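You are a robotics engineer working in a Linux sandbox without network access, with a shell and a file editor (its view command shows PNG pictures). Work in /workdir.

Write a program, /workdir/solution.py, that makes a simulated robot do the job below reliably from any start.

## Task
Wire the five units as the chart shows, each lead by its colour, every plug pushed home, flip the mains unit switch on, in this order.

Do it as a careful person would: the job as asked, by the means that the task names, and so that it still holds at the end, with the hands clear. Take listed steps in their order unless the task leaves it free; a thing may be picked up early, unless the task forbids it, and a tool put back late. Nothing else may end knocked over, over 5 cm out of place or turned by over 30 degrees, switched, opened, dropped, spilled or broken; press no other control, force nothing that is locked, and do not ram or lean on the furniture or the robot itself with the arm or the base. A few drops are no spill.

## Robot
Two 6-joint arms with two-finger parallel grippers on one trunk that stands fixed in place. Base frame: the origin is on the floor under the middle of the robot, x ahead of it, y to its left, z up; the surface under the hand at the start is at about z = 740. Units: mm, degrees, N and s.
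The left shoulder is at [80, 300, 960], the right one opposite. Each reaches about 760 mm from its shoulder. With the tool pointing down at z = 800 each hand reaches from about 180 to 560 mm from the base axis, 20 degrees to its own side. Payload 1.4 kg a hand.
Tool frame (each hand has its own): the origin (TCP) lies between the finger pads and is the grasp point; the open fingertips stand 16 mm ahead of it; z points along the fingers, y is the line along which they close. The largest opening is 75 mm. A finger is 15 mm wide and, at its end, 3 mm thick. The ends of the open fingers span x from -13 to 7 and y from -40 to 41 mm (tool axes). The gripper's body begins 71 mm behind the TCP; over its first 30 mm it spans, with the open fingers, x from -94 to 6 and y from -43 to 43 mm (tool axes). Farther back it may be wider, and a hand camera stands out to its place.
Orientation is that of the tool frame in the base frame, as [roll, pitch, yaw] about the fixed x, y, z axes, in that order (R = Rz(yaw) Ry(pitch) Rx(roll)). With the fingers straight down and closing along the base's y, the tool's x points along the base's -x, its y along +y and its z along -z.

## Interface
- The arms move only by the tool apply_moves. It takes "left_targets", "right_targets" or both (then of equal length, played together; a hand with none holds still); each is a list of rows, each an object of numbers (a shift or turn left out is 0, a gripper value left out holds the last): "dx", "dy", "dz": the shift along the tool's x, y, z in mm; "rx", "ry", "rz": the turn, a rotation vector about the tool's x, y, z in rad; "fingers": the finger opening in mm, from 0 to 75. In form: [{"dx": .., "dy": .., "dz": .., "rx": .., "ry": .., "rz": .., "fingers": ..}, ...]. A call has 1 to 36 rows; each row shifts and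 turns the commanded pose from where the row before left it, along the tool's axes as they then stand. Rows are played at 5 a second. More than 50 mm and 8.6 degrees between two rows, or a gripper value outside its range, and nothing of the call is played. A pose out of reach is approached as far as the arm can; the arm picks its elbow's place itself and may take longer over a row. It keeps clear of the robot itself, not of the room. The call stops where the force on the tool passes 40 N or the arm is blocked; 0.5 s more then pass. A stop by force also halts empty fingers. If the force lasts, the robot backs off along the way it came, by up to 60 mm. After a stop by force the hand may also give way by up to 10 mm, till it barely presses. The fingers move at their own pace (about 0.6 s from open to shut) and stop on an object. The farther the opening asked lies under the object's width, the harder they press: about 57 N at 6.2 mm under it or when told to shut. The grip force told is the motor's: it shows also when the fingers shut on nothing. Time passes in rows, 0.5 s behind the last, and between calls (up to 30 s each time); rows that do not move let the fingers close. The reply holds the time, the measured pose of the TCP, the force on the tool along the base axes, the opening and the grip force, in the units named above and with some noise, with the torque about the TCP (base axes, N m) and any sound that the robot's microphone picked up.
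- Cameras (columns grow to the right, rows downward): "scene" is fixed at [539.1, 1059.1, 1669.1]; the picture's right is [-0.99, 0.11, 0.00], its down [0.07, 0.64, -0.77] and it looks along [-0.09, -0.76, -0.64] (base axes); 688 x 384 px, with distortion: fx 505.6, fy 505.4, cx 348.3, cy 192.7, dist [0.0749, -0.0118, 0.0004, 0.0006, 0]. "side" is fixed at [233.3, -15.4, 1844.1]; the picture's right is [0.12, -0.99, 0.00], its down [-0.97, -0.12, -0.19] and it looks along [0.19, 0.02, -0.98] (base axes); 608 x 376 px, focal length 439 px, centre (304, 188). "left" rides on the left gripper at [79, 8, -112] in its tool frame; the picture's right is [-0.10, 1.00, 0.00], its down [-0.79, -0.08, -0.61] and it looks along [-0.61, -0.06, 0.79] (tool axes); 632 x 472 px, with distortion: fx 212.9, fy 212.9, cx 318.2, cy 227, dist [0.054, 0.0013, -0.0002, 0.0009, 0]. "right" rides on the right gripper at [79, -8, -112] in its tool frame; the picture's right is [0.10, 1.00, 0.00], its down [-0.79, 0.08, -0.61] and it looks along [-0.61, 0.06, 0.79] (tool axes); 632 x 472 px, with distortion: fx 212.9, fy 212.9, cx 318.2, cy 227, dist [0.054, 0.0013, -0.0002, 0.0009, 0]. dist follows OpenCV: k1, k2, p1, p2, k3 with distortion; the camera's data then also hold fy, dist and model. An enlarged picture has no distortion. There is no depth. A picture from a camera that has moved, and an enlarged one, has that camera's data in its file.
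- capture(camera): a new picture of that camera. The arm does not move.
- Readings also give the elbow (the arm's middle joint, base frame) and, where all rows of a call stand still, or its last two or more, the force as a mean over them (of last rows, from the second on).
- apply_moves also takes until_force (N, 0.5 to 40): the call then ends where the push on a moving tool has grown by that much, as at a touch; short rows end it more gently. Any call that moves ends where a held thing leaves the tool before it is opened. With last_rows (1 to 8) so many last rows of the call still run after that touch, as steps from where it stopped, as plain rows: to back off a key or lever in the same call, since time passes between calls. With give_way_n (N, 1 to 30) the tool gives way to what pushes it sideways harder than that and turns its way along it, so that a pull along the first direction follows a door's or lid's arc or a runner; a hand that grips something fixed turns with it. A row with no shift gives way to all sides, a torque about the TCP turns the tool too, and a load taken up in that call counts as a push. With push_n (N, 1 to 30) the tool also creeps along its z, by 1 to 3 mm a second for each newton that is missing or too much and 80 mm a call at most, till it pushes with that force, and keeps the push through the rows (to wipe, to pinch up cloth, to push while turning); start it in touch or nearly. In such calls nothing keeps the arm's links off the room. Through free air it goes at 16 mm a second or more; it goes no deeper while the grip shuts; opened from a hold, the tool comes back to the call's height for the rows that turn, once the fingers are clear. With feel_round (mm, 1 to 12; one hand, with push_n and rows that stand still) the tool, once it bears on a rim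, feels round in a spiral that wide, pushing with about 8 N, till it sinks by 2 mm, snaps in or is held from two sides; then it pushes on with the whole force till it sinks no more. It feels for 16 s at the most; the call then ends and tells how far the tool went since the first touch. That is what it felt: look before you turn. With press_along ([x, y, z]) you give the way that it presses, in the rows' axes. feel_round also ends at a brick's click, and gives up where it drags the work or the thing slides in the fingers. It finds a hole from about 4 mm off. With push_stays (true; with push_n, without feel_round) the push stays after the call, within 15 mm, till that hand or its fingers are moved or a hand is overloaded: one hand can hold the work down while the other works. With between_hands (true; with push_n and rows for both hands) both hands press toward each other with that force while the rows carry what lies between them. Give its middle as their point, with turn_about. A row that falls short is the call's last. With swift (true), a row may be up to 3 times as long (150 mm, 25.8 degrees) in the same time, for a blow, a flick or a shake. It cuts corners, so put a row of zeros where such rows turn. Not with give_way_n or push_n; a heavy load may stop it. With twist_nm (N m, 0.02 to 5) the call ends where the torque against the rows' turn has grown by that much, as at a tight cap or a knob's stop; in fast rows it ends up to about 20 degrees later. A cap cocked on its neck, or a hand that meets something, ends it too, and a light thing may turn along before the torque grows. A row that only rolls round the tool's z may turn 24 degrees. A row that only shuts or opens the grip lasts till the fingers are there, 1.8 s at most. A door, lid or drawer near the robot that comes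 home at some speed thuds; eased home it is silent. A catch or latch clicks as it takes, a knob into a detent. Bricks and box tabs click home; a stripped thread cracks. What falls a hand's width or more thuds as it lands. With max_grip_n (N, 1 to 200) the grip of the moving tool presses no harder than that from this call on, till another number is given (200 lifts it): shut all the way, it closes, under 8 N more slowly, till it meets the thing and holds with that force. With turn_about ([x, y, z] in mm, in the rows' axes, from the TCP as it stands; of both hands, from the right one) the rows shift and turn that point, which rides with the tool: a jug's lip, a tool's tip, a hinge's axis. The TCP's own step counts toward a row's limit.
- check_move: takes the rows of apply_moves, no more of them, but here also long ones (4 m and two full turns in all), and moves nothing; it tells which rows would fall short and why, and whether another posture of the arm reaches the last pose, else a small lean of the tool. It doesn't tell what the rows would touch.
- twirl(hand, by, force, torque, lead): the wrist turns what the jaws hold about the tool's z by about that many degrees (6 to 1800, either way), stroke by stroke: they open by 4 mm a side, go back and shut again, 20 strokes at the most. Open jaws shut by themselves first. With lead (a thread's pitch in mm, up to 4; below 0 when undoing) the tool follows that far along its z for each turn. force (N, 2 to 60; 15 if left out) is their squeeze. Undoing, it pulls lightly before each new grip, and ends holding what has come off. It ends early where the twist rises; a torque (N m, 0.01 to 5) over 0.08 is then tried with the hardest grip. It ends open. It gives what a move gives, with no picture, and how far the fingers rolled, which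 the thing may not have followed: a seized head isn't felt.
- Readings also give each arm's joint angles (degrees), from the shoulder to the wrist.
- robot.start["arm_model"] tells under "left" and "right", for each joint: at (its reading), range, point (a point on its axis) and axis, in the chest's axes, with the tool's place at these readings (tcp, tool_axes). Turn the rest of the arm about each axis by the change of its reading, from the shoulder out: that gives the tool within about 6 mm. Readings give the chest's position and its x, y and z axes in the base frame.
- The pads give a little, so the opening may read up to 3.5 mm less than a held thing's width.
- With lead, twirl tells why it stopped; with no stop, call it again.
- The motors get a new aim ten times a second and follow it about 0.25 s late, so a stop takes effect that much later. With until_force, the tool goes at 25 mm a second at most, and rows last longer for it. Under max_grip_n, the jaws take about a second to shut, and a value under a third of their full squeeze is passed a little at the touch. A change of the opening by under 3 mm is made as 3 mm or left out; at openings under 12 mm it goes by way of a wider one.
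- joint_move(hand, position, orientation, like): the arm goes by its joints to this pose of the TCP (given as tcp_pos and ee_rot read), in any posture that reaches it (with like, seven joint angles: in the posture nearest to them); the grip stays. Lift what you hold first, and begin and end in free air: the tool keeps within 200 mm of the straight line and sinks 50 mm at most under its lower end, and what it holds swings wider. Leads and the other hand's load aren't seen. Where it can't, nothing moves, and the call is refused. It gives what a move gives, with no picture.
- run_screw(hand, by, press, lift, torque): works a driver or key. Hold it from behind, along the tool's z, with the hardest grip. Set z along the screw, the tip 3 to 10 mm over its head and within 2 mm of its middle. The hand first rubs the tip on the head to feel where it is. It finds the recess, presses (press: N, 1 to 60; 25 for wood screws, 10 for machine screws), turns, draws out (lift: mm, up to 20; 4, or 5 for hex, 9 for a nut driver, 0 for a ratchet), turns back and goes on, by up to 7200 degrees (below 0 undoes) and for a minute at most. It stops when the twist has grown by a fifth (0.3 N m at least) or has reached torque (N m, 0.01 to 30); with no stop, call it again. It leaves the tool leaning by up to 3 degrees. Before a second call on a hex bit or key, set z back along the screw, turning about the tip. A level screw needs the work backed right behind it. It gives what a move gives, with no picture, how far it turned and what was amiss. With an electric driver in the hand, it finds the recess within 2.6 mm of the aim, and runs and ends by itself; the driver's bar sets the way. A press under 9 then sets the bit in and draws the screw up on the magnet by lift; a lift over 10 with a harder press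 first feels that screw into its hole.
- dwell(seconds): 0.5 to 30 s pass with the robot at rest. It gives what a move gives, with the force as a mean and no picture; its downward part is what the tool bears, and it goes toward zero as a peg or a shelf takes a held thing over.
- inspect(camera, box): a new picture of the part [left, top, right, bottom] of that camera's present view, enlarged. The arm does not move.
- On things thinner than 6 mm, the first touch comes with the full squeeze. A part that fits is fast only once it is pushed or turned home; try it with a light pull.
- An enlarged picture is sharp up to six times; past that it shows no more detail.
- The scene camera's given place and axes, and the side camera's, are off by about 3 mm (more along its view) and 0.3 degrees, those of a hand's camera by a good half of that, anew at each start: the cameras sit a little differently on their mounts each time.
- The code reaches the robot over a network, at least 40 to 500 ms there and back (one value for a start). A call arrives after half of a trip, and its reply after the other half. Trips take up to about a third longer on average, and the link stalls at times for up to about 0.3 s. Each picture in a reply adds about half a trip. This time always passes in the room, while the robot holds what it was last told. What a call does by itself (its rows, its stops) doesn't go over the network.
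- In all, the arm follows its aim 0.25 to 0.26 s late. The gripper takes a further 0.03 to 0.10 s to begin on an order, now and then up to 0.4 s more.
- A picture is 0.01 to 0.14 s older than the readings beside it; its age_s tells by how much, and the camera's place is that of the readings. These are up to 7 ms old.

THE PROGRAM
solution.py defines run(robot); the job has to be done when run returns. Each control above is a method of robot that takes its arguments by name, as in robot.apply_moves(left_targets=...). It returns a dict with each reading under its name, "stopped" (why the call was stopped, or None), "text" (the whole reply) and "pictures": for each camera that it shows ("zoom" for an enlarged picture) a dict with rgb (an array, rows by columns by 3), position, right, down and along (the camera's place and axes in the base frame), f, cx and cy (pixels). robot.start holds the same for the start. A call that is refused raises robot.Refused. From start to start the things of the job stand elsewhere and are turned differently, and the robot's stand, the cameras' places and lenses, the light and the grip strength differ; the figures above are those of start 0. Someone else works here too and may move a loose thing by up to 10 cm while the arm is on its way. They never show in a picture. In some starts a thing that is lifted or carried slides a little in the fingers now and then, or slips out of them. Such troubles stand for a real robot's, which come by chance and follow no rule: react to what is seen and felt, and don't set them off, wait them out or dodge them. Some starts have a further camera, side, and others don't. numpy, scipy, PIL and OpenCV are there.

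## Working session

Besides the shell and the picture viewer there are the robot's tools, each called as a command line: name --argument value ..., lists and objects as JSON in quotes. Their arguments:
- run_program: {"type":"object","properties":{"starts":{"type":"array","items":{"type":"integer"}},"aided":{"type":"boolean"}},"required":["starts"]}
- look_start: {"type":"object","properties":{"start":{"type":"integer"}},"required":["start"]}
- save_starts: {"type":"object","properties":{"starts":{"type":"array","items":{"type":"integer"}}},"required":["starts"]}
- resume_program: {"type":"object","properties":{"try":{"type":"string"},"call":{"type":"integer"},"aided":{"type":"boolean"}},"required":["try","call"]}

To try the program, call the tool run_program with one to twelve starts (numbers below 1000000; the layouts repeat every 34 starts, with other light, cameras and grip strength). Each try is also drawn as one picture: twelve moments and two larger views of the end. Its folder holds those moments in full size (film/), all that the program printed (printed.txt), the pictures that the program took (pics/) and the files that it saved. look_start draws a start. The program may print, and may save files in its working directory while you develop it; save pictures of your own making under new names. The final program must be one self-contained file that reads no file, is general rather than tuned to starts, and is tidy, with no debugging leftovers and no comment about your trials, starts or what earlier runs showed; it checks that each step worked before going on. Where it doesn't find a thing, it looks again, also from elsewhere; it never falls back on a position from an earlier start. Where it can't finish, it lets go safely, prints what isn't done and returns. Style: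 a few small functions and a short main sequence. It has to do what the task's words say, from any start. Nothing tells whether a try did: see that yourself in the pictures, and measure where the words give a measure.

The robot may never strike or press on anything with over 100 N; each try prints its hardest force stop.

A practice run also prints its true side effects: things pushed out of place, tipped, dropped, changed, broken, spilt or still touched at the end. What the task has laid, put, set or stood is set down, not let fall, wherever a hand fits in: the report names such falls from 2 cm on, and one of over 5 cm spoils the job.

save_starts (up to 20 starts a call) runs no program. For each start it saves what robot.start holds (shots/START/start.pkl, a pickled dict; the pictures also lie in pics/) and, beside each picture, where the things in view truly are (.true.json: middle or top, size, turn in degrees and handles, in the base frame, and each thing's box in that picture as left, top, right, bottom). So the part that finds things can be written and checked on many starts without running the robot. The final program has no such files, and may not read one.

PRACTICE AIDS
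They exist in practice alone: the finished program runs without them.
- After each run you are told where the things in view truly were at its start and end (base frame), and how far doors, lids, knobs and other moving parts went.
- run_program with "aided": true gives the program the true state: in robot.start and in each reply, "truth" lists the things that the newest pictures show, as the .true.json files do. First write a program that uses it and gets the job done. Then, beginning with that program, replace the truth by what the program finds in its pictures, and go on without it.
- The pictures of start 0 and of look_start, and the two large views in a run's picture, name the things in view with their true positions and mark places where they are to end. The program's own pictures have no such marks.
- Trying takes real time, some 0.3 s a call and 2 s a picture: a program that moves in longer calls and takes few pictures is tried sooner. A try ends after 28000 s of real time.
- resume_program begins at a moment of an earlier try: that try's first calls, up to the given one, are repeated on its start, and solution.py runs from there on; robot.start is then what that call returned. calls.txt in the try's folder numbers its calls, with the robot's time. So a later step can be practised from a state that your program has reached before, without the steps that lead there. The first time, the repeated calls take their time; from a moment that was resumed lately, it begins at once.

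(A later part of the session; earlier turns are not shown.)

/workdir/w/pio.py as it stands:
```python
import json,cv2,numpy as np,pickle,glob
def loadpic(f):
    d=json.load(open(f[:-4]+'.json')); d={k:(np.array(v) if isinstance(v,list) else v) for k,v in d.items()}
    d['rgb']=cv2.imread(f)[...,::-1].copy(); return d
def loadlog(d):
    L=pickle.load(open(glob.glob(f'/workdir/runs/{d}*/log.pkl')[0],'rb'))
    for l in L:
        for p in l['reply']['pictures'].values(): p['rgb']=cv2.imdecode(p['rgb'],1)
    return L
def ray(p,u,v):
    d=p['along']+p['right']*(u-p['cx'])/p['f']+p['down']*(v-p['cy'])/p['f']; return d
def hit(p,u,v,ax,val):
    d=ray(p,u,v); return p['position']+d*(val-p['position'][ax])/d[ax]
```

```bash
cd /workdir && ls && ls src w runs && cat src/a_geo.py && cat src/b_view.py
```

```text
pics
runs
shots
solution.py
src
start0
w
runs:
003_start0
004_start0
005_start0
006_start1
007_start1
008_start0

src:
a_geo.py
b_view.py

w:
M.npy
ba.py
dev.py
dv.py
e2.py
e3.py
e4.py
kin.py
m.png
m1.png
m2.png
mont.py
mp.py
pio.py
reach.py
t.py
tr.py
vis0.py
import itertools

import cv2
import numpy as np
from scipy.spatial.transform import Rotation

# ---------------------------------------------------------------- the things

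TABLE = 740.0
# The row's frame: origin on the table under the middle of the mains unit's front, x into the units.
# name: (middle y, width, depth, height, colour)
UNITS = {"start box": (279.8, 60, 70, 73, "yellow"),
         "controller": (150, 135, 90, 78, "white"),
         "mains unit": (0, 100, 110, 78, "white"),
         "motor driver": (-150, 135, 90, 78, "green"),
         "ring chuck": (-294.8, 75, 75, 73, "blue")}
SOCKET_Z = 40.0
SOCKETS = {"KEY": 279.8, "START": 194, "SUPPLY": 150, "STEP": 106, "LOGIC": 24.2, "LOAD": -24.2,
           "PULSE": -106, "POWER": -150, "MOTOR": -194, "COIL": -294.8}
CHART = {"yellow": ("KEY", "START"), "green": ("MOTOR", "COIL"), "white": ("SUPPLY", "LOGIC"),
         "red": ("LOAD", "POWER"), "blue": ("STEP", "PULSE")}
# A plug's frame: origin in the middle of its shoulder, x along the pin, z up.
PIN = {"yellow": 14.0, "green": 30.0, "white": 10.0, "red": 10.0, "blue": 13.0}
BORE = {"yellow": 2.17, "green": 3.52, "white": 3.15, "red": 3.15, "blue": (6.4, 4.4)}
BODY, BOOT = 26.0, 10.0

# ---------------------------------------------------------------- geometry

DOWN = np.diag([-1.0, 1.0, -1.0])
inv, norm = np.linalg.inv, np.linalg.norm


def rotm(vector):
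    return Rotation.from_rotvec(vector).as_matrix()


def rotv(matrix):
    return Rotation.from_matrix(matrix).as_rotvec()


def frame(rotation=np.eye(3), place=(0, 0, 0)):
    pose = np.eye(4)
    pose[:3, :3], pose[:3, 3] = rotation, place
    return pose


def shift(x=0.0, y=0.0, z=0.0):
    return frame(place=(x, y, z))


def turn(x=0.0, y=0.0, z=0.0):
    return frame(rotm(np.radians([x, y, z])))


def nudge(step):
    """The pose of a shift (mm) and a rotation vector (rad)."""
    return frame(rotm(step[3:]), step[:3])


def gap(goal, pose):
    """Shift and rotation vector from pose to goal, along the outer axes."""
    return np.r_[goal[:3, 3] - pose[:3, 3], rotv(goal[:3, :3] @ pose[:3, :3].T)]


def apply(pose, points):
    return np.asarray(points, float) @ pose[:3, :3].T + pose[:3, 3]


def heading(pose):
    return np.degrees(np.arctan2(pose[1, 0], pose[0, 0]))


def corners(*spans):
    return np.array(list(itertools.product(*spans)), float)


def pieces(a, b, length, trim=0.0):
    """The line from a to b, shortened at both ends and cut into pieces of about that length."""
    a, b = np.asarray(a, float), np.asarray(b, float)
    full = norm(b - a)
    at = np.linspace(trim, full - trim, max(1, round((full - 2 * trim) / length)) + 1)
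    points = a + (b - a) * at[:, None] / full
    return np.stack([points[:-1], points[1:]], 1)


# ---------------------------------------------------------------- pictures

class View:
    """One picture with its camera. Poses of things are given in the camera's frame."""

    def __init__(self, picture):
        self.rgb = picture["rgb"]
        self.size = np.array(self.rgb.shape[1::-1])
        axes = np.array([picture["right"], picture["down"], picture["along"]]).T
        self.pose = frame(Rotation.from_matrix(axes).as_matrix(), picture["position"])
        self.f = np.array([picture["f"], picture.get("fy", picture["f"])])
        self.centre = np.array([picture["cx"], picture["cy"]]) - 0.5
        self.dist = picture.get("dist", np.zeros(5))
        self.tone = cv2.GaussianBlur(np.log(self.rgb.astype(np.float32) + 20), (0, 0), 0.7)
        self.hidden = np.zeros(self.rgb.shape[:2], np.uint8)

    def project(self, points):
        x, y = np.moveaxis(points[..., :2] / np.maximum(points[..., 2:], 1e-3), -1, 0)
        k1, k2, p1, p2, _ = self.dist
        r = np.minimum(x * x + y * y, 4)
        radial = 1 + r * (k1 + r * k2)
        return np.stack([x * radial + 2 * p1 * x * y + p2 * (r + 2 * x * x),
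                         y * radial + 2 * p2 * x * y + p1 * (r + 2 * y * y)], -1) * self.f + self.centre

    def hide(self, points):
        """Rule out what the convex hull of these points covers."""
        hull = cv2.convexHull(np.clip(self.project(points), -2e4, 2e4).astype(np.int32))
        cv2.fillConvexPoly(self.hidden, hull, 1)

    def shows(self, pixels):
        inside = ((pixels > 2) & (pixels < self.size - 3)).all(-1)
        column, line = np.moveaxis(np.clip(pixels, 0, self.size - 1).astype(int), -1, 0)
        return inside & (self.hidden[line, column] == 0)


def sample(image, pixels):
    grid = pixels.reshape(len(pixels), -1, 2).astype(np.float32)
    values = cv2.remap(image, grid, None, cv2.INTER_LINEAR, borderMode=cv2.BORDER_REPLICATE)
    return values.reshape(pixels.shape[:-1] + image.shape[2:])


def find_edges(view, ends, reach):
    """For line pieces in the picture: the normal, the way along it to the best edge, and that edge's weight."""
    along = ends[:, 1] - ends[:, 0]
    normal = along[:, ::-1] * [1, -1] / np.maximum(norm(along, axis=1, keepdims=True), 1e-6)
    offsets = np.arange(-reach - 2, reach + 3)
    grid = (ends[:, 0, None, None] + along[:, None, None] * np.linspace(0.1, 0.9, 5)[:, None, None]
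            + normal[:, None, None] * offsets[:, None])
    profile = sample(view.tone, grid).mean(1)
    slope = norm(profile[:, 2:] - profile[:, :-2], axis=-1) / 2
    before, at, after = slope[:, :-2], slope[:, 1:-1], slope[:, 2:]
    merit = np.tanh(at / 0.15) * (at >= before) * (at >= after) * np.exp(-(offsets[2:-2] / reach) ** 2)
    best = np.arange(len(ends)), merit.argmax(1)
    bend = np.minimum(before[best] - 2 * at[best] + after[best], -1e-6)
    way = offsets[2:-2][best[1]] + np.clip((before[best] - after[best]) / (2 * bend), -1, 1)
    return normal, way, np.clip((at[best] - 0.012) / 0.04, 0, 1) * (merit[best] > 0)


def fit_edges(view, shape, start, prior, spread, reaches):
    """Lay a shape's edges on the picture's, staying near the prior pose within the spread (mm, degrees).

    Gives the pose and the share of the edges in sight that found their match."""
    pose, share = start, 0.0
    spread = np.r_[spread[:3], np.radians(spread[3:])]
    for reach in reaches:
        edges, trust = shape(inv(pose)[:3, 3])
        seen = view.shows(view.project(apply(pose, edges))).all(1) & (apply(pose, edges)[..., 2] > 30).all(1)
        if seen.sum() < 8:
            return pose, 0.0
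        edges, trust = edges[seen], trust[seen]
        ends = view.project(apply(pose, edges))
        normal, way, weight = find_edges(view, ends, reach)
        goal = (ends.mean(1) * normal).sum(1) + way
        scale = max(0.6, reach / 4)

        def misfit(trial):
            return (view.project(apply(trial, edges)).mean(1) * normal).sum(1) - goal

        for _ in range(4):
            error = misfit(pose)
            slopes = np.array([misfit(pose @ nudge(step)) - error for step in np.diag(spread * 1e-3)]).T * 1e3
            firm = trust * weight / (scale ** 2 + error ** 2) / 2
            off = gap(inv(prior) @ pose, np.eye(4)) / spread
            step = np.linalg.solve((slopes.T * firm) @ slopes + np.eye(6), -(slopes.T * firm) @ error - off)
            pose = pose @ nudge(step * spread)
        share = np.average(np.minimum(2 * weight, 1) * (abs(misfit(pose)) < 1.5), weights=trust)
    return pose, share


def likeness(rgb, colour):
    """How much each pixel looks like that colour, from 0 to 1."""
    hue, tint, light = np.moveaxis(cv2.cvtColor(rgb.astype(np.float32) / 255, cv2.COLOR_RGB2HSV), -1, 0)
    if colour == "white":
        warm = np.exp(-(((hue + 150) % 360 - 180) / 35) ** 2)
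        return np.clip((0.42 - 0.17 * warm - tint) / 0.14, 0, 1) * np.clip((light - 0.3) / 0.2, 0, 1)
    middle, width = HUES[colour]
    near = np.clip((width - abs((hue - middle + 180) % 360 - 180)) / 6, 0, 1)
    return near * np.clip((tint - 0.3) / 0.2, 0, 1) * np.clip((light - 0.08) / 0.08, 0, 1)


HUES = {"yellow": (56, 17), "green": (142, 32), "red": (354, 18), "blue": (222, 22)}


def edge_scores(view, edges, poses, blur, colour=None):
    """For each of many poses, how well the picture has edges along these (and the colour inside them)."""
    tone = cv2.GaussianBlur(view.tone, (0, 0), blur)
    slope = np.dstack([cv2.Sobel(tone, -1, 1, 0), cv2.Sobel(tone, -1, 0, 1)]) * blur / 8
    ends = view.project(np.einsum("pij,nej->pnei", poses[:, :3, :3], edges) + poses[:, None, None, :3, 3])
    along = ends[:, :, 1] - ends[:, :, 0]
    along /= np.maximum(norm(along, axis=-1, keepdims=True), 1e-6)
    found = sample(slope, ends.mean(2))
    u, v = found[..., :3], found[..., 3:]
    across = norm(u * along[..., 1:] - v * along[..., :1], axis=-1)
    lengthwise = norm(u * along[..., :1] + v * along[..., 1:], axis=-1)
    score = np.tanh((across - lengthwise) / 0.07)
    if colour:
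        like = cv2.GaussianBlur(likeness(view.rgb, colour), (0, 0), blur / 2)
        inward = along[..., ::-1] * [1, -1] * 2 * blur
        inward *= np.sign(((ends.mean((1, 2))[:, None] - ends.mean(2)) * inward).sum(-1, keepdims=True))
        score += sample(like, ends.mean(2) + inward) - 0.7 * sample(like, ends.mean(2) - inward)
    return (score * view.shows(ends.mean(2))).mean(1)


# ---------------------------------------------------------------- shapes

def unit_edges(name):
    """A unit's edges as (pieces, the two faces that meet there, trust), in the row's frame."""
    middle, width, depth, top, _ = UNITS[name]
    front, up = (-1, 0, 0), (0, 0, 1)
    left, right = middle + width / 2, middle - width / 2
    found = [(pieces((0, left, top), (0, right, top), 12, 3), (front, up), 0.3),
             (pieces((depth, left, top), (depth, right, top), 15, 3), (up, up), 0.5),
             (pieces((-23, middle - 12, 1.8), (-23, middle + 12, 1.8), 7, 1), (up, up), 0.6)]
    for y, side in ((left, 1), (right, -1)):
        found += [(pieces((0, y, 0), (0, middle + 12 * side, 0), 12, 3), (front, front), 0.5),
                  (pieces((0, y, 0), (0, y, top), 12, 3), (front, (0, side, 0)), 0.5),
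                  (pieces((0, y, top), (depth, y, top), 15, 3), (up, up), 0.5),
                  (pieces((-23, middle + 12 * side, 1.8), (0, middle + 12 * side, 1.8), 7, 1), (up, up), 1)]
    for colour, pair in CHART.items():
        for y in (SOCKETS[s] for s in pair if right < SOCKETS[s] < left):
            if colour == "blue":
                rim = np.array([(1, 1), (1, -1), (-1, -1), (-1, 1)]) * BORE[colour]
            else:
                angle = np.arange(10) * np.pi / 5
                rim = np.c_[np.cos(angle), np.sin(angle)] * BORE[colour] * 1.035
            rim = np.c_[np.zeros(len(rim)), rim] + (0, y, SOCKET_Z)
            found += [(pieces(a, b, 3.5), (front, front), 1.5) for a, b in zip(rim, np.roll(rim, 1, 0))]
    return found


ROW_PARTS = [(piece, faces, trust) for name in UNITS for part, faces, trust in unit_edges(name) for piece in part]
ROW_EDGES, ROW_FACES, ROW_TRUST = (np.array(column, float) for column in zip(*ROW_PARTS))
UNIT_BOXES = np.array([[(0, y - w / 2, 0), (d, y + w / 2, h)] for y, w, d, h, _ in UNITS.values()])


def row_shape(eye):
    """The row's edges that can be seen from the eye, and how far each is trusted."""
    middles = ROW_EDGES.mean(1)
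    sight = (eye - middles) / norm(eye - middles, axis=1, keepdims=True) + 1e-9
    seen = (ROW_FACES * sight[:, None]).sum(-1).max(1) > 0.12
    for low, high in UNIT_BOXES:
        a, b = (low + (1, 1, -9) - middles) / sight, (high - 1 - middles) / sight
        enter, leave = np.minimum(a, b).max(1), np.maximum(a, b).min(1)
        seen &= (enter > leave) | (leave < 0)
    return ROW_EDGES[seen], ROW_TRUST[seen]


def plug_ring(colour, x, inset=0.0):
    """The corners of a plug's cross-section."""
    if colour == "blue":
        angle = np.radians(np.arange(16) * 30 - np.arange(16) // 4 * 30)
        middles = np.repeat([(1, 1), (-1, 1), (-1, -1), (1, -1)], 4, 0) * (USB[0] - USB[2], USB[1] - USB[2])
        ring = middles + np.c_[np.cos(angle), np.sin(angle)] * (USB[2] - inset)
    else:
        angle = np.radians(np.arange(8) * 45 + 22.5)
        ring = np.c_[np.cos(angle), np.sin(angle)] * (OCT - inset) / np.cos(np.pi / 8)
    return np.c_[np.full(len(ring), x), ring]


USB, OCT, BEVEL = [7.5, 7.0, 1.8], 7.0, 0.6


def plug_points(colour):
    bevel = ((0, 1), (0.3, 0.3), (1, 0))
    size = USB[2] if colour == "blue" else BEVEL
    return np.concatenate([plug_ring(colour, x, size * b) for a, b in bevel for x in (-size * a, size * a - BODY)])


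def plug_shape(colour):
    """A function that gives the plug's edges as seen from an eye: its outline and its ridges."""
    points = plug_points(colour)

    def shape(eye):
        sight = -eye / norm(eye)
        flat = (points - eye) / ((points - eye) @ sight)[:, None] @ np.linalg.svd(sight[None])[2][1:].T
        hull = points[cv2.convexHull((flat * 1e3).astype(np.float32), returnPoints=False).ravel()]
        parts = [(pieces(a, b, 1.5 + 0.08 * abs(a - b)[0]), min(1.0, norm(a - b) / 1.5))
                 for a, b in zip(hull, np.roll(hull, 1, 0)) if norm(a - b) > 0.7]
        if colour != "blue":
            ring = plug_ring(colour, 0)
            facing = ((eye - ring) * (ring + np.roll(ring, 1, 0))).sum(1) > 0
            for k in np.flatnonzero(facing & np.roll(facing, -1)):
                parts.append((pieces(ring[k], ring[k] - (BODY, 0, 0), 6, 1), 0.5))
        edges = np.concatenate([part for part, _ in parts])
        trust = np.concatenate([np.full(len(part), trust) for part, trust in parts])
        middles = edges.mean(1)
        behind = middles + (eye - middles) * np.linspace(0, 45, 23)[:, None, None] / norm(eye)
        back = -BODY - behind[..., 0]
        by_boot = (back > 0) & (back < BOOT + 6) & (norm(behind[..., 1:], axis=-1) < np.maximum(4.6 - 0.14 * back, 3))
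        return edges[~by_boot.any(0)], trust[~by_boot.any(0)]
    return shape


def hand_parts(opening):
    """Convex parts that enclose the fingers and the gripper's body, in the tool's frame."""
    parts = [corners((-94, 8), (-62, 62), (-56, -100))]
    for side in (1, -1):
        for outline in ([(7, 3.5, 17), (-7, 3.5, 17), (7, 10, -6), (-27, 10, -6)],
                        [(7, 10, -6), (-27, 10, -6), (7, 38, -58), (-75, 38, -58)]):
            parts.append(np.array([(x, side * (opening / 2 + y * outer), z)
                                   for x, y, z in outline for outer in (0, 1)]))
    return parts
```

```bash
cd /workdir && cat w/kin.py w/dev.py w/dv.py w/mp.py && cat w/e4.py
```

```text
import numpy as np, pickle
from scipy.spatial.transform import Rotation as Rot
np.set_printoptions(precision=2,suppress=True,linewidth=200)
def frame(R=None,p=(0,0,0)):
    T=np.eye(4); T[:3,3]=p
    if R is not None: T[:3,:3]=R
    return T
def rotm(v): return Rot.from_rotvec(v).as_matrix()
def rotv(R): return Rot.from_matrix(R).as_rotvec()
def diff(A,B): return np.r_[A[:3,3]-B[:3,3],rotv(A[:3,:3]@B[:3,:3].T)]
J6=[0,1,3,4,5,6]
class Kin:
    def __init__(s,start,hand):
        m=start['arm_model'][hand]; c=np.array(start['chest position'])
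        s.q0=np.radians(m['at'])[J6]; s.lo,s.hi=np.radians(m['range'])[J6].T
        s.pt=np.array(m['point'])[J6]+c; s.ax=np.array(m['axis'])[J6]; s.ax/=np.linalg.norm(s.ax,axis=1)[:,None]
        s.T0=frame(Rot.from_matrix(np.array(m['tool_axes']).T).as_matrix(),np.array(m['tcp'])+c)
    def fk(s,q,jac=False):
        T=np.eye(4); A=[];P=[]
        for a,p,d in zip(s.ax,s.pt,q-s.q0):
            A.append(T[:3,:3]@a); P.append(T[:3,:3]@p+T[:3,3])
            R=rotm(a*d); T=T@frame(R,p-R@p)
        T=T@s.T0
        if not jac: return T
        A=np.array(A);P=np.array(P)
        return T,np.r_[np.cross(A,T[:3,3]-P).T,A.T],P
    def ik(s,T,q=None):
        q=(s.q0 if q is None else q).copy(); W=np.array([1,1,1,200,200,200.])
        for i in range(60):
            Tc,J,_=s.fk(q,True); e=diff(T,Tc)*W; J=J*W[:,None]
            if np.linalg.norm(e)<0.01: break
            d=np.linalg.solve(J.T@J+25*np.eye(6),J.T@e); d*=min(1,0.3/np.abs(d).max())
            q=np.clip(q+d,s.lo,s.hi)
        return q,np.linalg.norm(e)
DOWN=np.diag([-1.,1,-1])
def grip(yaw,tilt): return rotm([0,0,np.radians(yaw)])@rotm([0,-np.radians(tilt),0])@DOWN
import time
LOG=[]
class Logged:
    """records every call"""
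    def __init__(s,robot): s.r=robot; s.start=robot.start; s.Refused=robot.Refused; s.tag=''
    def __getattr__(s,n):
        def f(**k):
            r=getattr(s.r,n)(**k)
            LOG.append(dict(call=n,args=k,tag=s.tag,reply={a:b for a,b in r.items()}))
            return r
        return f
def save_log(robot):
    out=[]
    for l in [dict(call='start',args={},tag='',reply=robot.start)]+LOG:
        r=dict(l['reply']); r['pictures']={k:{**v,'rgb':cv2.imencode('.jpg',v['rgb'],[1,97,cv2.IMWRITE_JPEG_SAMPLING_FACTOR,cv2.IMWRITE_JPEG_SAMPLING_FACTOR_444])[1]} for k,v in r.get('pictures',{}).items()}
        out.append({**l,'reply':r})
    pickle.dump(out,open('log.pkl','wb'))
def pose(r,h): return frame(Rot.from_euler('xyz',r[h+'_ee_rot'],degrees=True).as_matrix(),r[h+'_tcp_pos'])
def show(tag,r,h='left'):
    print(tag,r['clock'],r[h+'_tcp_pos'],r[h+'_ee_rot'],'F',r[h+'_ft_force'],r[h+'_wrist_torque'],r[h+'_joint angles'],r[h+'_width'],r['stopped'])
def proj(pic,P):
    d=np.array(P)-pic['position']; z=d@pic['along']
    return np.array([pic['cx']+pic['f']*(d@pic['right'])/z,pic['cy']+pic['f']*(d@pic['down'])/z])
def jm(robot,h,T):
    return robot.joint_move(hand=h,position=T[:3,3].tolist(),orientation=Rot.from_matrix(T[:3,:3]).as_euler('xyz',degrees=True).tolist())
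def row(A,B,**k):
    D=np.linalg.inv(A)@B
    return dict(zip(('dx','dy','dz','rx','ry','rz'),map(float,[*D[:3,3],*rotv(D[:3,:3])])),**k)
def run(robot):
    robot=Logged(robot); t0=time.time()
    try: main(robot)
    finally: save_log(robot); print('real',round(time.time()-t0))
import sys; sys.path.insert(0,'/workdir/w')
from pio import *; from mont import mont; from tr import truth
np.set_printoptions(precision=2,suppress=True,linewidth=200)
for f in sorted(glob.glob('/workdir/src/*.py')): exec(compile(open(f).read(),f,'exec'))
def rpose(r,h): return frame(Rotation.from_euler('xyz',r[h+'_ee_rot'],degrees=True).as_matrix(),r[h+'_tcp_pos'])
def d6(v): return np.asarray(v)*[1,1,1,57.3,57.3,57.3]
def draw(view,items,box=None,sc=1,text=''):
    im=cv2.resize(view.rgb[...,::-1],None,fx=sc,fy=sc,interpolation=cv2.INTER_CUBIC); im=(255*(im/255)**.8).astype(np.uint8)
    for shape,X,col in items:
        E,_=shape(inv(X)[:3,3]); P=apply(X,E); uv=view.project(P); uv=uv[view.shows(uv).all(1)&(P[...,2]>30).all(1)]
        for a,b in (uv+.5)*sc-.5: cv2.line(im,tuple((a*16).astype(int).tolist()),tuple((b*16).astype(int).tolist()),col,1,cv2.LINE_AA,4)
    if box is not None: im=im[int(box[1]*sc):int(box[3]*sc),int(box[0]*sc):int(box[2]*sc)].copy()
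    cv2.putText(im,text,(3,14),0,.5,(0,255,255),1,cv2.LINE_AA)
    return im
def views(L):
    last={}
    for i,l in enumerate(L):
        r=l['reply']
        if 'left_tcp_pos' in r: last=r
        if l['call'] in('capture','inspect'):
            h=l['args']['camera']; v=View(list(r['pictures'].values())[0]); v.i=i; v.tag=l['tag']; v.call=l['call']; v.hand=h; v.truth=r.get('truth'); v.last=last
            if h in('left','right'):
                v.tool=inv(v.pose)@rpose(last,h); v.width=last[h+'_width']
                for p in hand_parts(v.width): v.hide(apply(v.tool,p))
            yield v
import sys,cv2,glob
sys.path.insert(0,'/workdir/w')
from mont import mont
import os
# usage: mp.py out cols scale files...
out,cols,sc=sys.argv[1],int(sys.argv[2]),float(sys.argv[3])
ims=[]
for f in sys.argv[4:]:
    im=cv2.imread(f); im=cv2.resize(im,None,fx=sc,fy=sc,interpolation=cv2.INTER_AREA if sc<1 else cv2.INTER_CUBIC)
    cv2.putText(im,os.path.basename(f)[:-4],(5,18),0,0.6,(0,255,255),2); ims.append(im)
cv2.imwrite(out,mont(ims,cols))
def main(robot):
    truth=robot.start['truth']; KK={h:Kin(robot.start,h) for h in('left','right')}; C=[None]
    def line(h,T,step=15,extra={},**k):
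        d=diff(T,C[0]); n=int(max(np.linalg.norm(d[:3])/step,np.linalg.norm(d[3:])/.1))+1; A=C[0]; rows=[]
        for i in range(1,n+1):
            B=frame(rotm(d[3:]*i/n)@A[:3,:3],A[:3,3]+d[:3]*i/n); rows.append(row(C[0],B,**k)); C[0]=B
        return robot.apply_moves(**{h+'_targets':rows},**extra)
    def zoom(h,P,half):
        p=robot.capture(camera=h)['pictures'][h] if h not in W else W[h]
        W[h]=p; Tt=pose(last[0],h); c=(Tt@np.r_[P,1])[:3]
        return c
    for name,h,sel,pin in(('blue','left',-1,13),('green','right',1,30),('red','right',1,10),('white','left',-1,10),('yellow','left',-1,14)):
        t=[t for t in truth if t['name']==name+' plug' and np.cos(np.radians(t['yaw']))*sel>0][0]
        P=frame(rotm([0,0,np.radians(t['yaw']+90)]),t['centre'])@frame(None,[t['size'][2]/2-pin,0,0]); G=P@frame(grip(0,38),[-21,0,10])
        up=lambda z,x=0:P@frame(grip(0,38),[-21+x,0,10+z])
        robot.tag=(name,'above'); jm(robot,h,up(110)); C[0]=up(110)
        r=line(h,up(35),fingers=40); show(name,r,h)
        def pics(u,v,half=53):
            robot.capture(camera=h); robot.inspect(camera=h,box=[u-half,v-half*3//4,u+half,v+half*3//4])
        pics(318,160,70)
        robot.tag=(name,'down'); r=line(h,up(12)); r=line(h,up(-8),step=3); show('down',r,h); pics(318,200)
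        robot.tag=(name,'shut'); r=robot.apply_moves(**{h+'_targets':[dict(fingers=0)]}); show('shut',r,h); print(r[h+'_grip_force'])
        robot.tag=(name,'up'); r=line(h,up(45)); show('up',r,h); pics(318,200); print([t for t in r['truth'] if t['name']==name+' plug'])
        if name!='yellow':
            line(h,up(-3),step=5); line(h,up(-3),fingers=35); line(h,up(110)); jm(robot,h,frame(DOWN,[400,300 if h=='left' else -300,900]))
    S=frame(None,[526,234,780]); at=lambda x,z=0:S@frame(grip(0,38),[-21-14+x,0,10+z])
    robot.tag=('yellow','front'); r=line(h,at(-30,15)); r=line(h,at(-15)); show('front',r,h); pics(318,200,100); pics(318,200)
    r=line(h,at(-15,14)); K=KK[h]
    for x in list(range(-10,45,5))+list(range(35,-20,-10)):
        robot.tag=('press',at(x,14)); line(h,at(x,14)); r=robot.apply_moves(left_targets=[{}]*3); show(x,r,h)
        if x in(0,20,40): robot.capture(camera=h)
```

View /workdir/start0/pics/000_scene.png

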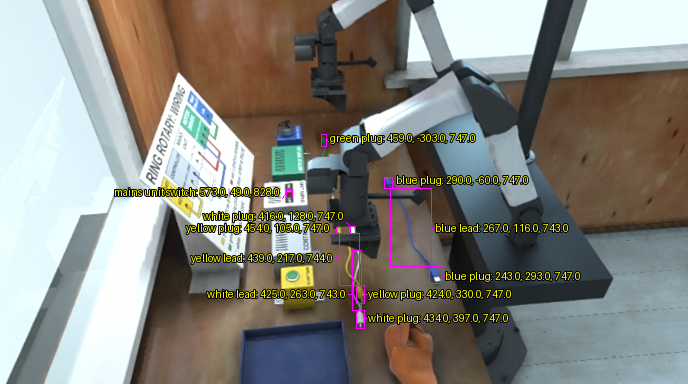

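View /workdir/start0/pics/000_side.png

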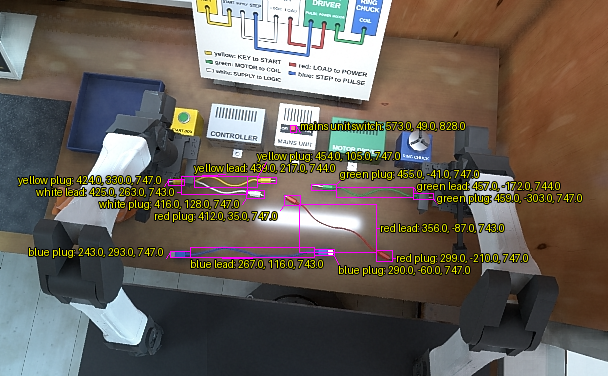

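```bash
cd /workdir && cat w/pio.py w/tr.py w/mont.py; ls runs/008_start0 runs/008_start0/pics; python3 - <<'E'
import pickle
s=pickle.load(open('shots/0/start.pkl','rb'))
print(s.keys()); print(s['arm_model']['left']); print(s['text'] if 'text' in s else '')
E
head -c 2500 shots/0/pics/*side*.true.json
```

```text
import json,cv2,numpy as np,pickle,glob
def loadpic(f):
    d=json.load(open(f[:-4]+'.json')); d={k:(np.array(v) if isinstance(v,list) else v) for k,v in d.items()}
    d['rgb']=cv2.imread(f)[...,::-1].copy(); return d
def loadlog(d):
    L=pickle.load(open(glob.glob(f'/workdir/runs/{d}*/log.pkl')[0],'rb'))
    for l in L:
        for p in l['reply']['pictures'].values(): p['rgb']=cv2.imdecode(p['rgb'],1)
    return L
def ray(p,u,v):
    d=p['along']+p['right']*(u-p['cx'])/p['f']+p['down']*(v-p['cy'])/p['f']; return d
def hit(p,u,v,ax,val):
    d=ray(p,u,v); return p['position']+d*(val-p['position'][ax])/d[ax]
import json,glob,sys
import numpy as np
def truth(s):
    out=[]
    for f in glob.glob(f'/workdir/shots/{s}/pics/*.true.json'):
        for t in json.load(open(f))['things']:
            if not any(o['name']==t['name'] and o['centre']==t['centre'] for o in out): out.append(t)
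    return out
if __name__=='__main__':
  for s in list(range(38))+[68,69]:
    T=truth(s)
    l=f'{s:2d} '
    for t in T:
        if 'switch' in t['name']: l+=f"sw {t['centre']} {t['axis']} "
    for c in 'yellow green white red blue'.split():
        l+=c[0]+':'
        for t in T:
            if t['name']==c+' plug': l+='(%d,%d,%d|%d)'%(*t['centre'],t['yaw'])
        l+=' '
    print(l, set(t['name'] for t in T if not any(k in t['name'] for k in('plug','lead','switch'))))
import pickle,sys,cv2,numpy as np
def mont(ims,cols):
    h=max(i.shape[0] for i in ims); w=max(i.shape[1] for i in ims)
    rows=(len(ims)+cols-1)//cols
    o=np.zeros((rows*h,cols*w,3),np.uint8)
    for k,i in enumerate(ims):
        o[k//cols*h:k//cols*h+i.shape[0],k%cols*w:k%cols*w+i.shape[1]]=i
    return o
if __name__=='__main__':
    cam=sys.argv[1]; ims=[]
    for s in sys.argv[2:]:
        d=pickle.load(open(f'shots/{s}/start.pkl','rb'))
        if cam not in d['pictures']: print('no',s); continue
        im=d['pictures'][cam]['rgb'][...,::-1].copy()
        cv2.putText(im,s,(5,25),0,0.9,(0,255,255),2); ims.append(im)
    cv2.imwrite('w/m.png',mont(ims,3))
runs/008_start0:
calls.txt
film
film.png
log.pkl
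pics
printed.txt
solution.py

runs/008_start0/pics:
000_left.json
000_left.png
000_right.json
000_right.png
000_scene.json
000_scene.png
000_side.json
000_side.png
003_left.json
003_left.png
004_zoom.json
004_zoom.png
008_left.json
008_left.png
009_zoom.json
009_zoom.png
012_left.json
012_left.png
013_zoom.json
013_zoom.png
022_right.json
022_right.png
023_zoom.json
023_zoom.png
027_right.json
027_right.png
028_zoom.json
028_zoom.png
031_right.json
031_right.png
032_zoom.json
032_zoom.png
041_right.json
041_right.png
042_zoom.json
042_zoom.png
046_right.json
046_right.png
047_zoom.json
047_zoom.png
050_right.json
050_right.png
051_zoom.json
051_zoom.png
060_left.json
060_left.png
061_zoom.json
061_zoom.png
065_left.json
065_left.png
066_zoom.json
066_zoom.png
069_left.json
069_left.png
070_zoom.json
070_zoom.png
079_left.json
079_left.png
080_zoom.json
080_zoom.png
084_left.json
084_left.png
085_zoom.json
085_zoom.png
088_left.json
088_left.png
089_zoom.json
089_zoom.png
093_left.json
093_left.png
094_zoom.json
094_zoom.png
095_left.json
095_left.png
096_zoom.json
096_zoom.png
105_left.json
105_left.png
116_left.json
116_left.png
126_left.json
126_left.png
dict_keys(['stopped', 'text', 'clock', 'left_tcp_pos', 'left_ee_rot', 'left_ft_force', 'left_wrist_torque', 'left_width', 'left_grip_force', 'left_joint angles', 'left_elbow', 'right_tcp_pos', 'right_ee_rot', 'right_ft_force', 'right_wrist_torque', 'right_width', 'right_grip_force', 'right_joint angles', 'right_elbow', 'chest position', 'chest axes', 'pictures', 'arm_model'])
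{'at': [0.35, 26.49, 0.0, 93.38, 59.69, 90.67, -0.37], 'range': [[-148.0, 173.0], [-88.0, 118.0], [0.0, 0.0], [2.0, 175.0], [-88.0, 88.0], [2.0, 178.0], [-118.0, 118.0]], 'point': [[60.0, 300.0, -40.9], [80.0, 299.9, 0.0], [80.0, 299.9, 0.0], [197.7, 299.1, 236.3], [440.1, 297.6, 166.3], [480.1, 297.4, 92.6], [440.9, 298.1, 57.0]], 'axis': [[0.0, 0.0, -1.0], [0.0061, 1.0, 0.0], [0.0, 0.0, 0.0], [0.0061, 1.0, 0.0], [0.0061, 1.0, 0.0], [1.0, -0.0061, 0.0077], [-0.0078, -0.0116, 0.9999]], 'slides': [False, False, False, False, False, False, False], 'tcp': [398.0, 300.1, -74.3], 'tool_axes': [[-0.9999, 0.0126, -0.0077], [0.0125, 0.9999, 0.0117], [0.0078, 0.0116, -0.9999]]}
clock: 0.0
left_tcp_pos: [397.8, 300.0, 885.8]
left_ee_rot: [179.3, 0.4, 179.3]
left_ft_force: [0.2, -0.6, 0.4]
left_wrist_torque: [0.0, 0.04, -0.02]
left_width: 74.9
left_grip_force: 0.0
left_joint angles: [0.4, 26.5, 0.0, 93.4, 59.7, 90.7, -0.4]
left_elbow: [197.9, 299.2, 1196.2]
right_tcp_pos: [397.8, -299.7, 884.6]
right_ee_rot: [-179.4, 0.3, -179.3]
right_ft_force: [-0.3, 0.3, 0.2]
right_wrist_torque: [-0.01, -0.04, -0.03]
right_width: 74.9
right_grip_force: 0.0
right_joint angles: [0.4, 26.7, 0.0, 93.4, 59.6, 90.6, -0.4]
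right_elbow: [198.9, -298.9, 1196.1]
chest position: [0.0, -0.0, 960.1]
chest axes: [[1.0, 0.0, 0.0], [0.0, 1.0, 0.0], [0.0, 0.0, 1.0]]
{"time_s": 0.0, "things": [{"name": "yellow lead", "centre": [439.0, 217.0, 744.0], "corners": [[427.0, 307.0, 747.0], [451.0, 128.0, 747.0], [451.0, 128.0, 747.0], [427.0, 307.0, 747.0]], "top_z": 747.0, "box": [194, 176, 257, 187]}, {"name": "yellow plug", "centre": [424.0, 330.0, 747.0], "size": [14.0, 14.0, 50.0], "yaw": 8.0, "tilt": 89, "foot_top_z": [740.0, 754.0], "box": [168, 179, 184, 185]}, {"name": "yellow plug", "centre": [454.0, 105.0, 747.0], "size": [14.0, 14.0, 50.0], "yaw": -172.0, "tilt": 90, "foot_top_z": [740.0, 754.0], "box": [257, 177, 276, 183]}, {"name": "green lead", "centre": [457.0, -172.0, 744.0], "corners": [[455.0, -72.0, 747.0], [458.0, -272.0, 747.0], [458.0, -272.0, 747.0], [455.0, -72.0, 747.0]], "top_z": 747.0, "box": [336, 187, 413, 197]}, {"name": "green plug", "centre": [455.0, -41.0, 747.0], "size": [14.0, 14.0, 66.0], "yaw": 1.0, "tilt": 90, "foot_top_z": [740.0, 754.0], "box": [311, 184, 336, 190]}, {"name": "green plug", "centre": [459.0, -303.0, 747.0], "size": [14.0, 14.0, 66.0], "yaw": -179.0, "tilt": 90, "foot_top_z": [740.0, 754.0], "box": [413, 193, 433, 199]}, {"name": "white lead", "centre": [425.0, 263.0, 743.0], "corners": [[417.0, 149.0, 747.0], [417.0, 149.0, 747.0], [432.0, 376.0, 747.0], [432.0, 376.0, 747.0]], "top_z": 747.0, "box": [181, 176, 247, 194]}, {"name": "white plug", "centre": [434.0, 397.0, 747.0], "size": [14.0, 14.0, 46.0], "yaw": -4.0, "tilt": 90, "foot_top_z": [740.0, 754.0]}, {"name": "white plug", "centre": [416.0, 128.0, 747.0], "size": [14.0, 14.0, 46.0], "yaw": 176.0, "tilt": 90, "foot_top_z": [740.0, 754.0], "box": [246, 190, 264, 198]}, {"name": "red lead", "centre":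 [356.0, -87.0, 743.0], "corners": [[308.0, -191.0, 747.0], [308.0, -191.0, 747.0], [403.0, 16.0, 747.0], [403.0, 16.0, 747.0]], "top_z": 747.0, "box": [299, 204, 376, 252]}, {"name": "red plug", "centre": [412.0, 35.0, 747.0], "size": [14.0, 14.0, 46.0], "yaw": -25.0, "tilt": 90, "foot_top_z": [740.0, 754.0], "box": [284, 195, 300, 205]}, {"name": "red plug", "centre": [299.0, -210.0, 747.0], "size": [14.0, 14.0, 46.0], "yaw": 155.0, "tilt": 90, "foot_top_z": [740.0, 754.0], "box": [376, 250, 392, 261]}, {"name": "blue lead", "centre": [267.0, 116.0, 743.0], "corners": [[246.0, 271.0, 747.0], [287.0, -38.0, 747.0], [287.0, -38.0, 747.0], [246.0, 271.0, 747.0]], "top_z": 747.0, "box": [190, 247, 314, 257]}, {"name": "blue plug", "centre": [243.0, 293.0, 747.0], "size": [15.0, 14.0, 49.0], "yaw": 8.0, "tilt": 90, "fo
```

```bash
cd /workdir && python3 w/mp.py w/m.png 2 1 runs/008_start0/pics/093_left.png runs/008_start0/pics/094_zoom.png runs/008_start0/pics/096_zoom.png runs/008_start0/pics/079_left.png && tail -32 runs/008_start0/printed.txt | cut -c1-200
```

```text
[{'name': 'red plug', 'centre': [406.0, 31.0, 780.0], 'size': [14.0, 14.0, 46.0], 'yaw': -26.0, 'tilt': 88, 'foot_top_z': [772.0, 788.0]}, {'name': 'red plug', 'centre': [298.0, -213.0, 747.0], 'size'
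white 54.1 [421.4, 136.8, 798.0] [179.4, 37.6, 85.9] F [-0.4, 0.5, 1.6] [0.07, 0.04, 0.03] [14.8, 33.0, 0.0, 107.7, 30.3, 53.3, -76.0] 40.1 None
down 57.5 [420.9, 137.3, 757.4] [179.2, 37.6, 85.9] F [2.1, 0.1, 4.7] [0.1, 0.19, 0.03] [14.8, 38.6, 0.0, 109.8, 22.5, 53.3, -76.0] 40.1 None
shut 58.9 [414.8, 137.0, 756.7] [-178.9, 37.9, 87.0] F [-1.0, 0.3, 5.4] [0.13, 0.11, 0.02] [14.8, 38.7, 0.0, 109.8, 23.7, 52.7, -76.0] 12.7 None
57.3
up 60.3 [412.9, 137.1, 793.0] [-178.5, 37.9, 87.2] F [-0.5, 0.1, -3.4] [-0.05, -0.04, 0.03] [14.9, 33.4, 0.0, 108.5, 30.8, 52.7, -76.0] 12.7 None
[{'name': 'white plug', 'centre': [434.0, 394.0, 747.0], 'size': [14.0, 14.0, 46.0], 'yaw': -6.0, 'tilt': 90, 'foot_top_z': [740.0, 754.0]}, {'name': 'white plug', 'centre': [411.0, 129.0, 782.0], 'si
yellow 71.0 [455.9, 115.2, 798.3] [179.4, 38.0, 97.9] F [-0.1, 0.4, 1.5] [0.01, 0.08, 0.04] [17.0, 35.8, 0.0, 103.8, 21.5, 56.4, -59.1] 39.6 None
down 74.4 [456.5, 115.9, 756.5] [179.2, 38.0, 97.8] F [-2.2, 1.4, 4.5] [0.05, 0.07, 0.01] [16.9, 41.6, 0.0, 105.5, 14.0, 56.4, -59.2] 39.8 None
shut 76.0 [449.6, 114.1, 756.0] [-178.5, 38.4, 99.3] F [0.0, -0.1, 5.5] [0.12, 0.06, -0.01] [17.1, 41.5, 0.0, 105.8, 14.9, 55.4, -58.6] 12.7 None
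57.1
up 77.4 [448.3, 115.5, 791.6] [-177.9, 38.0, 99.4] F [-0.2, 0.2, -1.9] [-0.1, -0.01, 0.04] [17.0, 36.6, 0.0, 104.1, 22.3, 55.4, -59.1] 12.7 None
[{'name': 'yellow plug', 'centre': [423.0, 329.0, 747.0], 'size': [14.0, 14.0, 50.0], 'yaw': 4.0, 'tilt': 90, 'foot_top_z': [740.0, 754.0]}, {'name': 'yellow plug', 'centre': [448.0, 105.0, 781.0], 's
front 82.4 [470.2, 232.6, 788.9] [-179.8, 37.3, 179.4] F [-4.9, 0.5, 1.9] [0.03, 0.08, -0.01] [10.9, 26.8, 0.0, 125.4, -9.0, 96.0, 8.2] 12.7 None
-10 86.0 [476.9, 232.6, 796.1] [-179.7, 37.4, 179.6] F [-0.6, -0.6, -0.8] [-0.04, -0.04, -0.04] [10.7, 26.5, 0.0, 123.4, -7.0, 96.0, 8.2] 12.7 None
-5 88.2 [484.7, 231.4, 802.2] [-179.6, 38.2, 179.8] F [-1.8, -0.5, -0.4] [-0.01, -0.08, -0.03] [10.6, 26.6, 0.0, 121.9, -6.3, 96.0, 8.2] 12.7 None
0 90.3 [490.9, 232.5, 806.3] [-179.7, 38.5, 180.0] F [-2.1, -0.4, -0.2] [-0.03, -0.05, -0.02] [10.4, 26.8, 0.0, 120.4, -5.3, 96.1, 8.2] 12.7 None
5 92.5 [494.5, 231.9, 804.9] [-179.8, 38.1, 180.0] F [-3.9, 0.4, 0.7] [-0.01, -0.14, 0.03] [10.4, 27.8, 0.0, 119.0, -4.5, 96.1, 8.2] 12.7 None
10 94.6 [494.6, 232.0, 801.2] [-180.0, 37.1, 179.8] F [-5.2, 0.9, 0.6] [0.01, -0.07, 0.01] [10.4, 28.7, 0.0, 118.0, -3.3, 96.1, 8.2] 12.7 None
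15 96.6 [495.0, 232.5, 799.4] [179.8, 36.0, 179.7] F [-5.6, 0.0, 1.3] [0.03, -0.12, 0.04] [10.3, 29.4, 0.0, 116.7, -1.7, 96.1, 8.1] 12.7 None
20 98.7 [495.2, 232.6, 796.5] [179.5, 34.9, 179.6] F [-6.1, -0.4, 1.8] [0.03, -0.16, 0.04] [10.3, 30.3, 0.0, 115.5, -0.3, 96.1, 8.1] 12.7 None
25 100.9 [495.5, 232.4, 794.8] [179.4, 34.1, 179.5] F [-6.5, -0.6, 1.9] [0.0, -0.12, 0.06] [10.3, 30.9, 0.0, 114.5, 0.9, 96.1, 8.1] 12.7 None
30 102.9 [495.9, 232.9, 792.7] [179.3, 33.0, 179.3] F [-8.0, -0.9, 1.8] [0.02, -0.15, 0.02] [10.1, 31.7, 0.0, 113.3, 2.5, 95.8, 7.9] 12.7 None
35 105.0 [495.9, 232.9, 790.4] [179.2, 32.1, 179.2] F [-8.1, 0.0, 2.6] [0.01, -0.07, 0.04] [10.1, 32.4, 0.0, 112.2, 3.7, 95.7, 7.9] 12.7 None
40 107.0 [496.5, 232.7, 788.6] [179.0, 31.0, 179.1] F [-9.3, 0.5, 2.1] [0.04, -0.1, 0.09] [10.1, 33.2, 0.0, 110.9, 5.3, 95.7, 7.9] 12.7 None
35 109.2 [496.3, 232.8, 788.6] [179.1, 31.0, 179.1] F [-3.7, -0.6, 2.1] [0.0, 0.11, 0.02] [10.1, 33.2, 0.0, 111.0, 5.2, 95.6, 7.9] 12.7 None
25 111.3 [495.9, 233.0, 785.4] [179.4, 32.9, 179.3] F [1.9, -0.8, -2.3] [0.02, 0.15, 0.01] [10.1, 32.7, 0.0, 113.6, 1.2, 95.6, 7.9] 12.7 None
15 113.3 [495.0, 232.8, 791.0] [179.8, 34.9, 179.5] F [2.3, -0.9, -1.7] [-0.06, 0.09, -0.02] [10.1, 31.1, 0.0, 115.9, -1.4, 95.7, 7.9] 12.7 None
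5 115.4 [491.9, 232.7, 795.2] [179.9, 36.4, 179.5] F [3.3, -0.6, -0.9] [-0.01, 0.09, 0.0] [10.3, 29.4, 0.0, 118.3, -3.6, 95.9, 7.9] 12.7 None
-5 117.4 [482.6, 234.0, 795.2] [179.8, 36.5, 179.5] F [3.0, 0.2, -0.8] [-0.01, 0.09, -0.05] [10.4, 27.9, 0.0, 120.9, -4.8, 96.1, 8.0] 12.7 None
-15 119.5 [471.7, 235.2, 796.8] [179.8, 36.5, 179.5] F [2.1, 0.0, -1.0] [0.03, 0.09, -0.05] [10.6, 25.8, 0.0, 123.8, -5.6, 96.2, 8.1] 12.7 None
real 144
```

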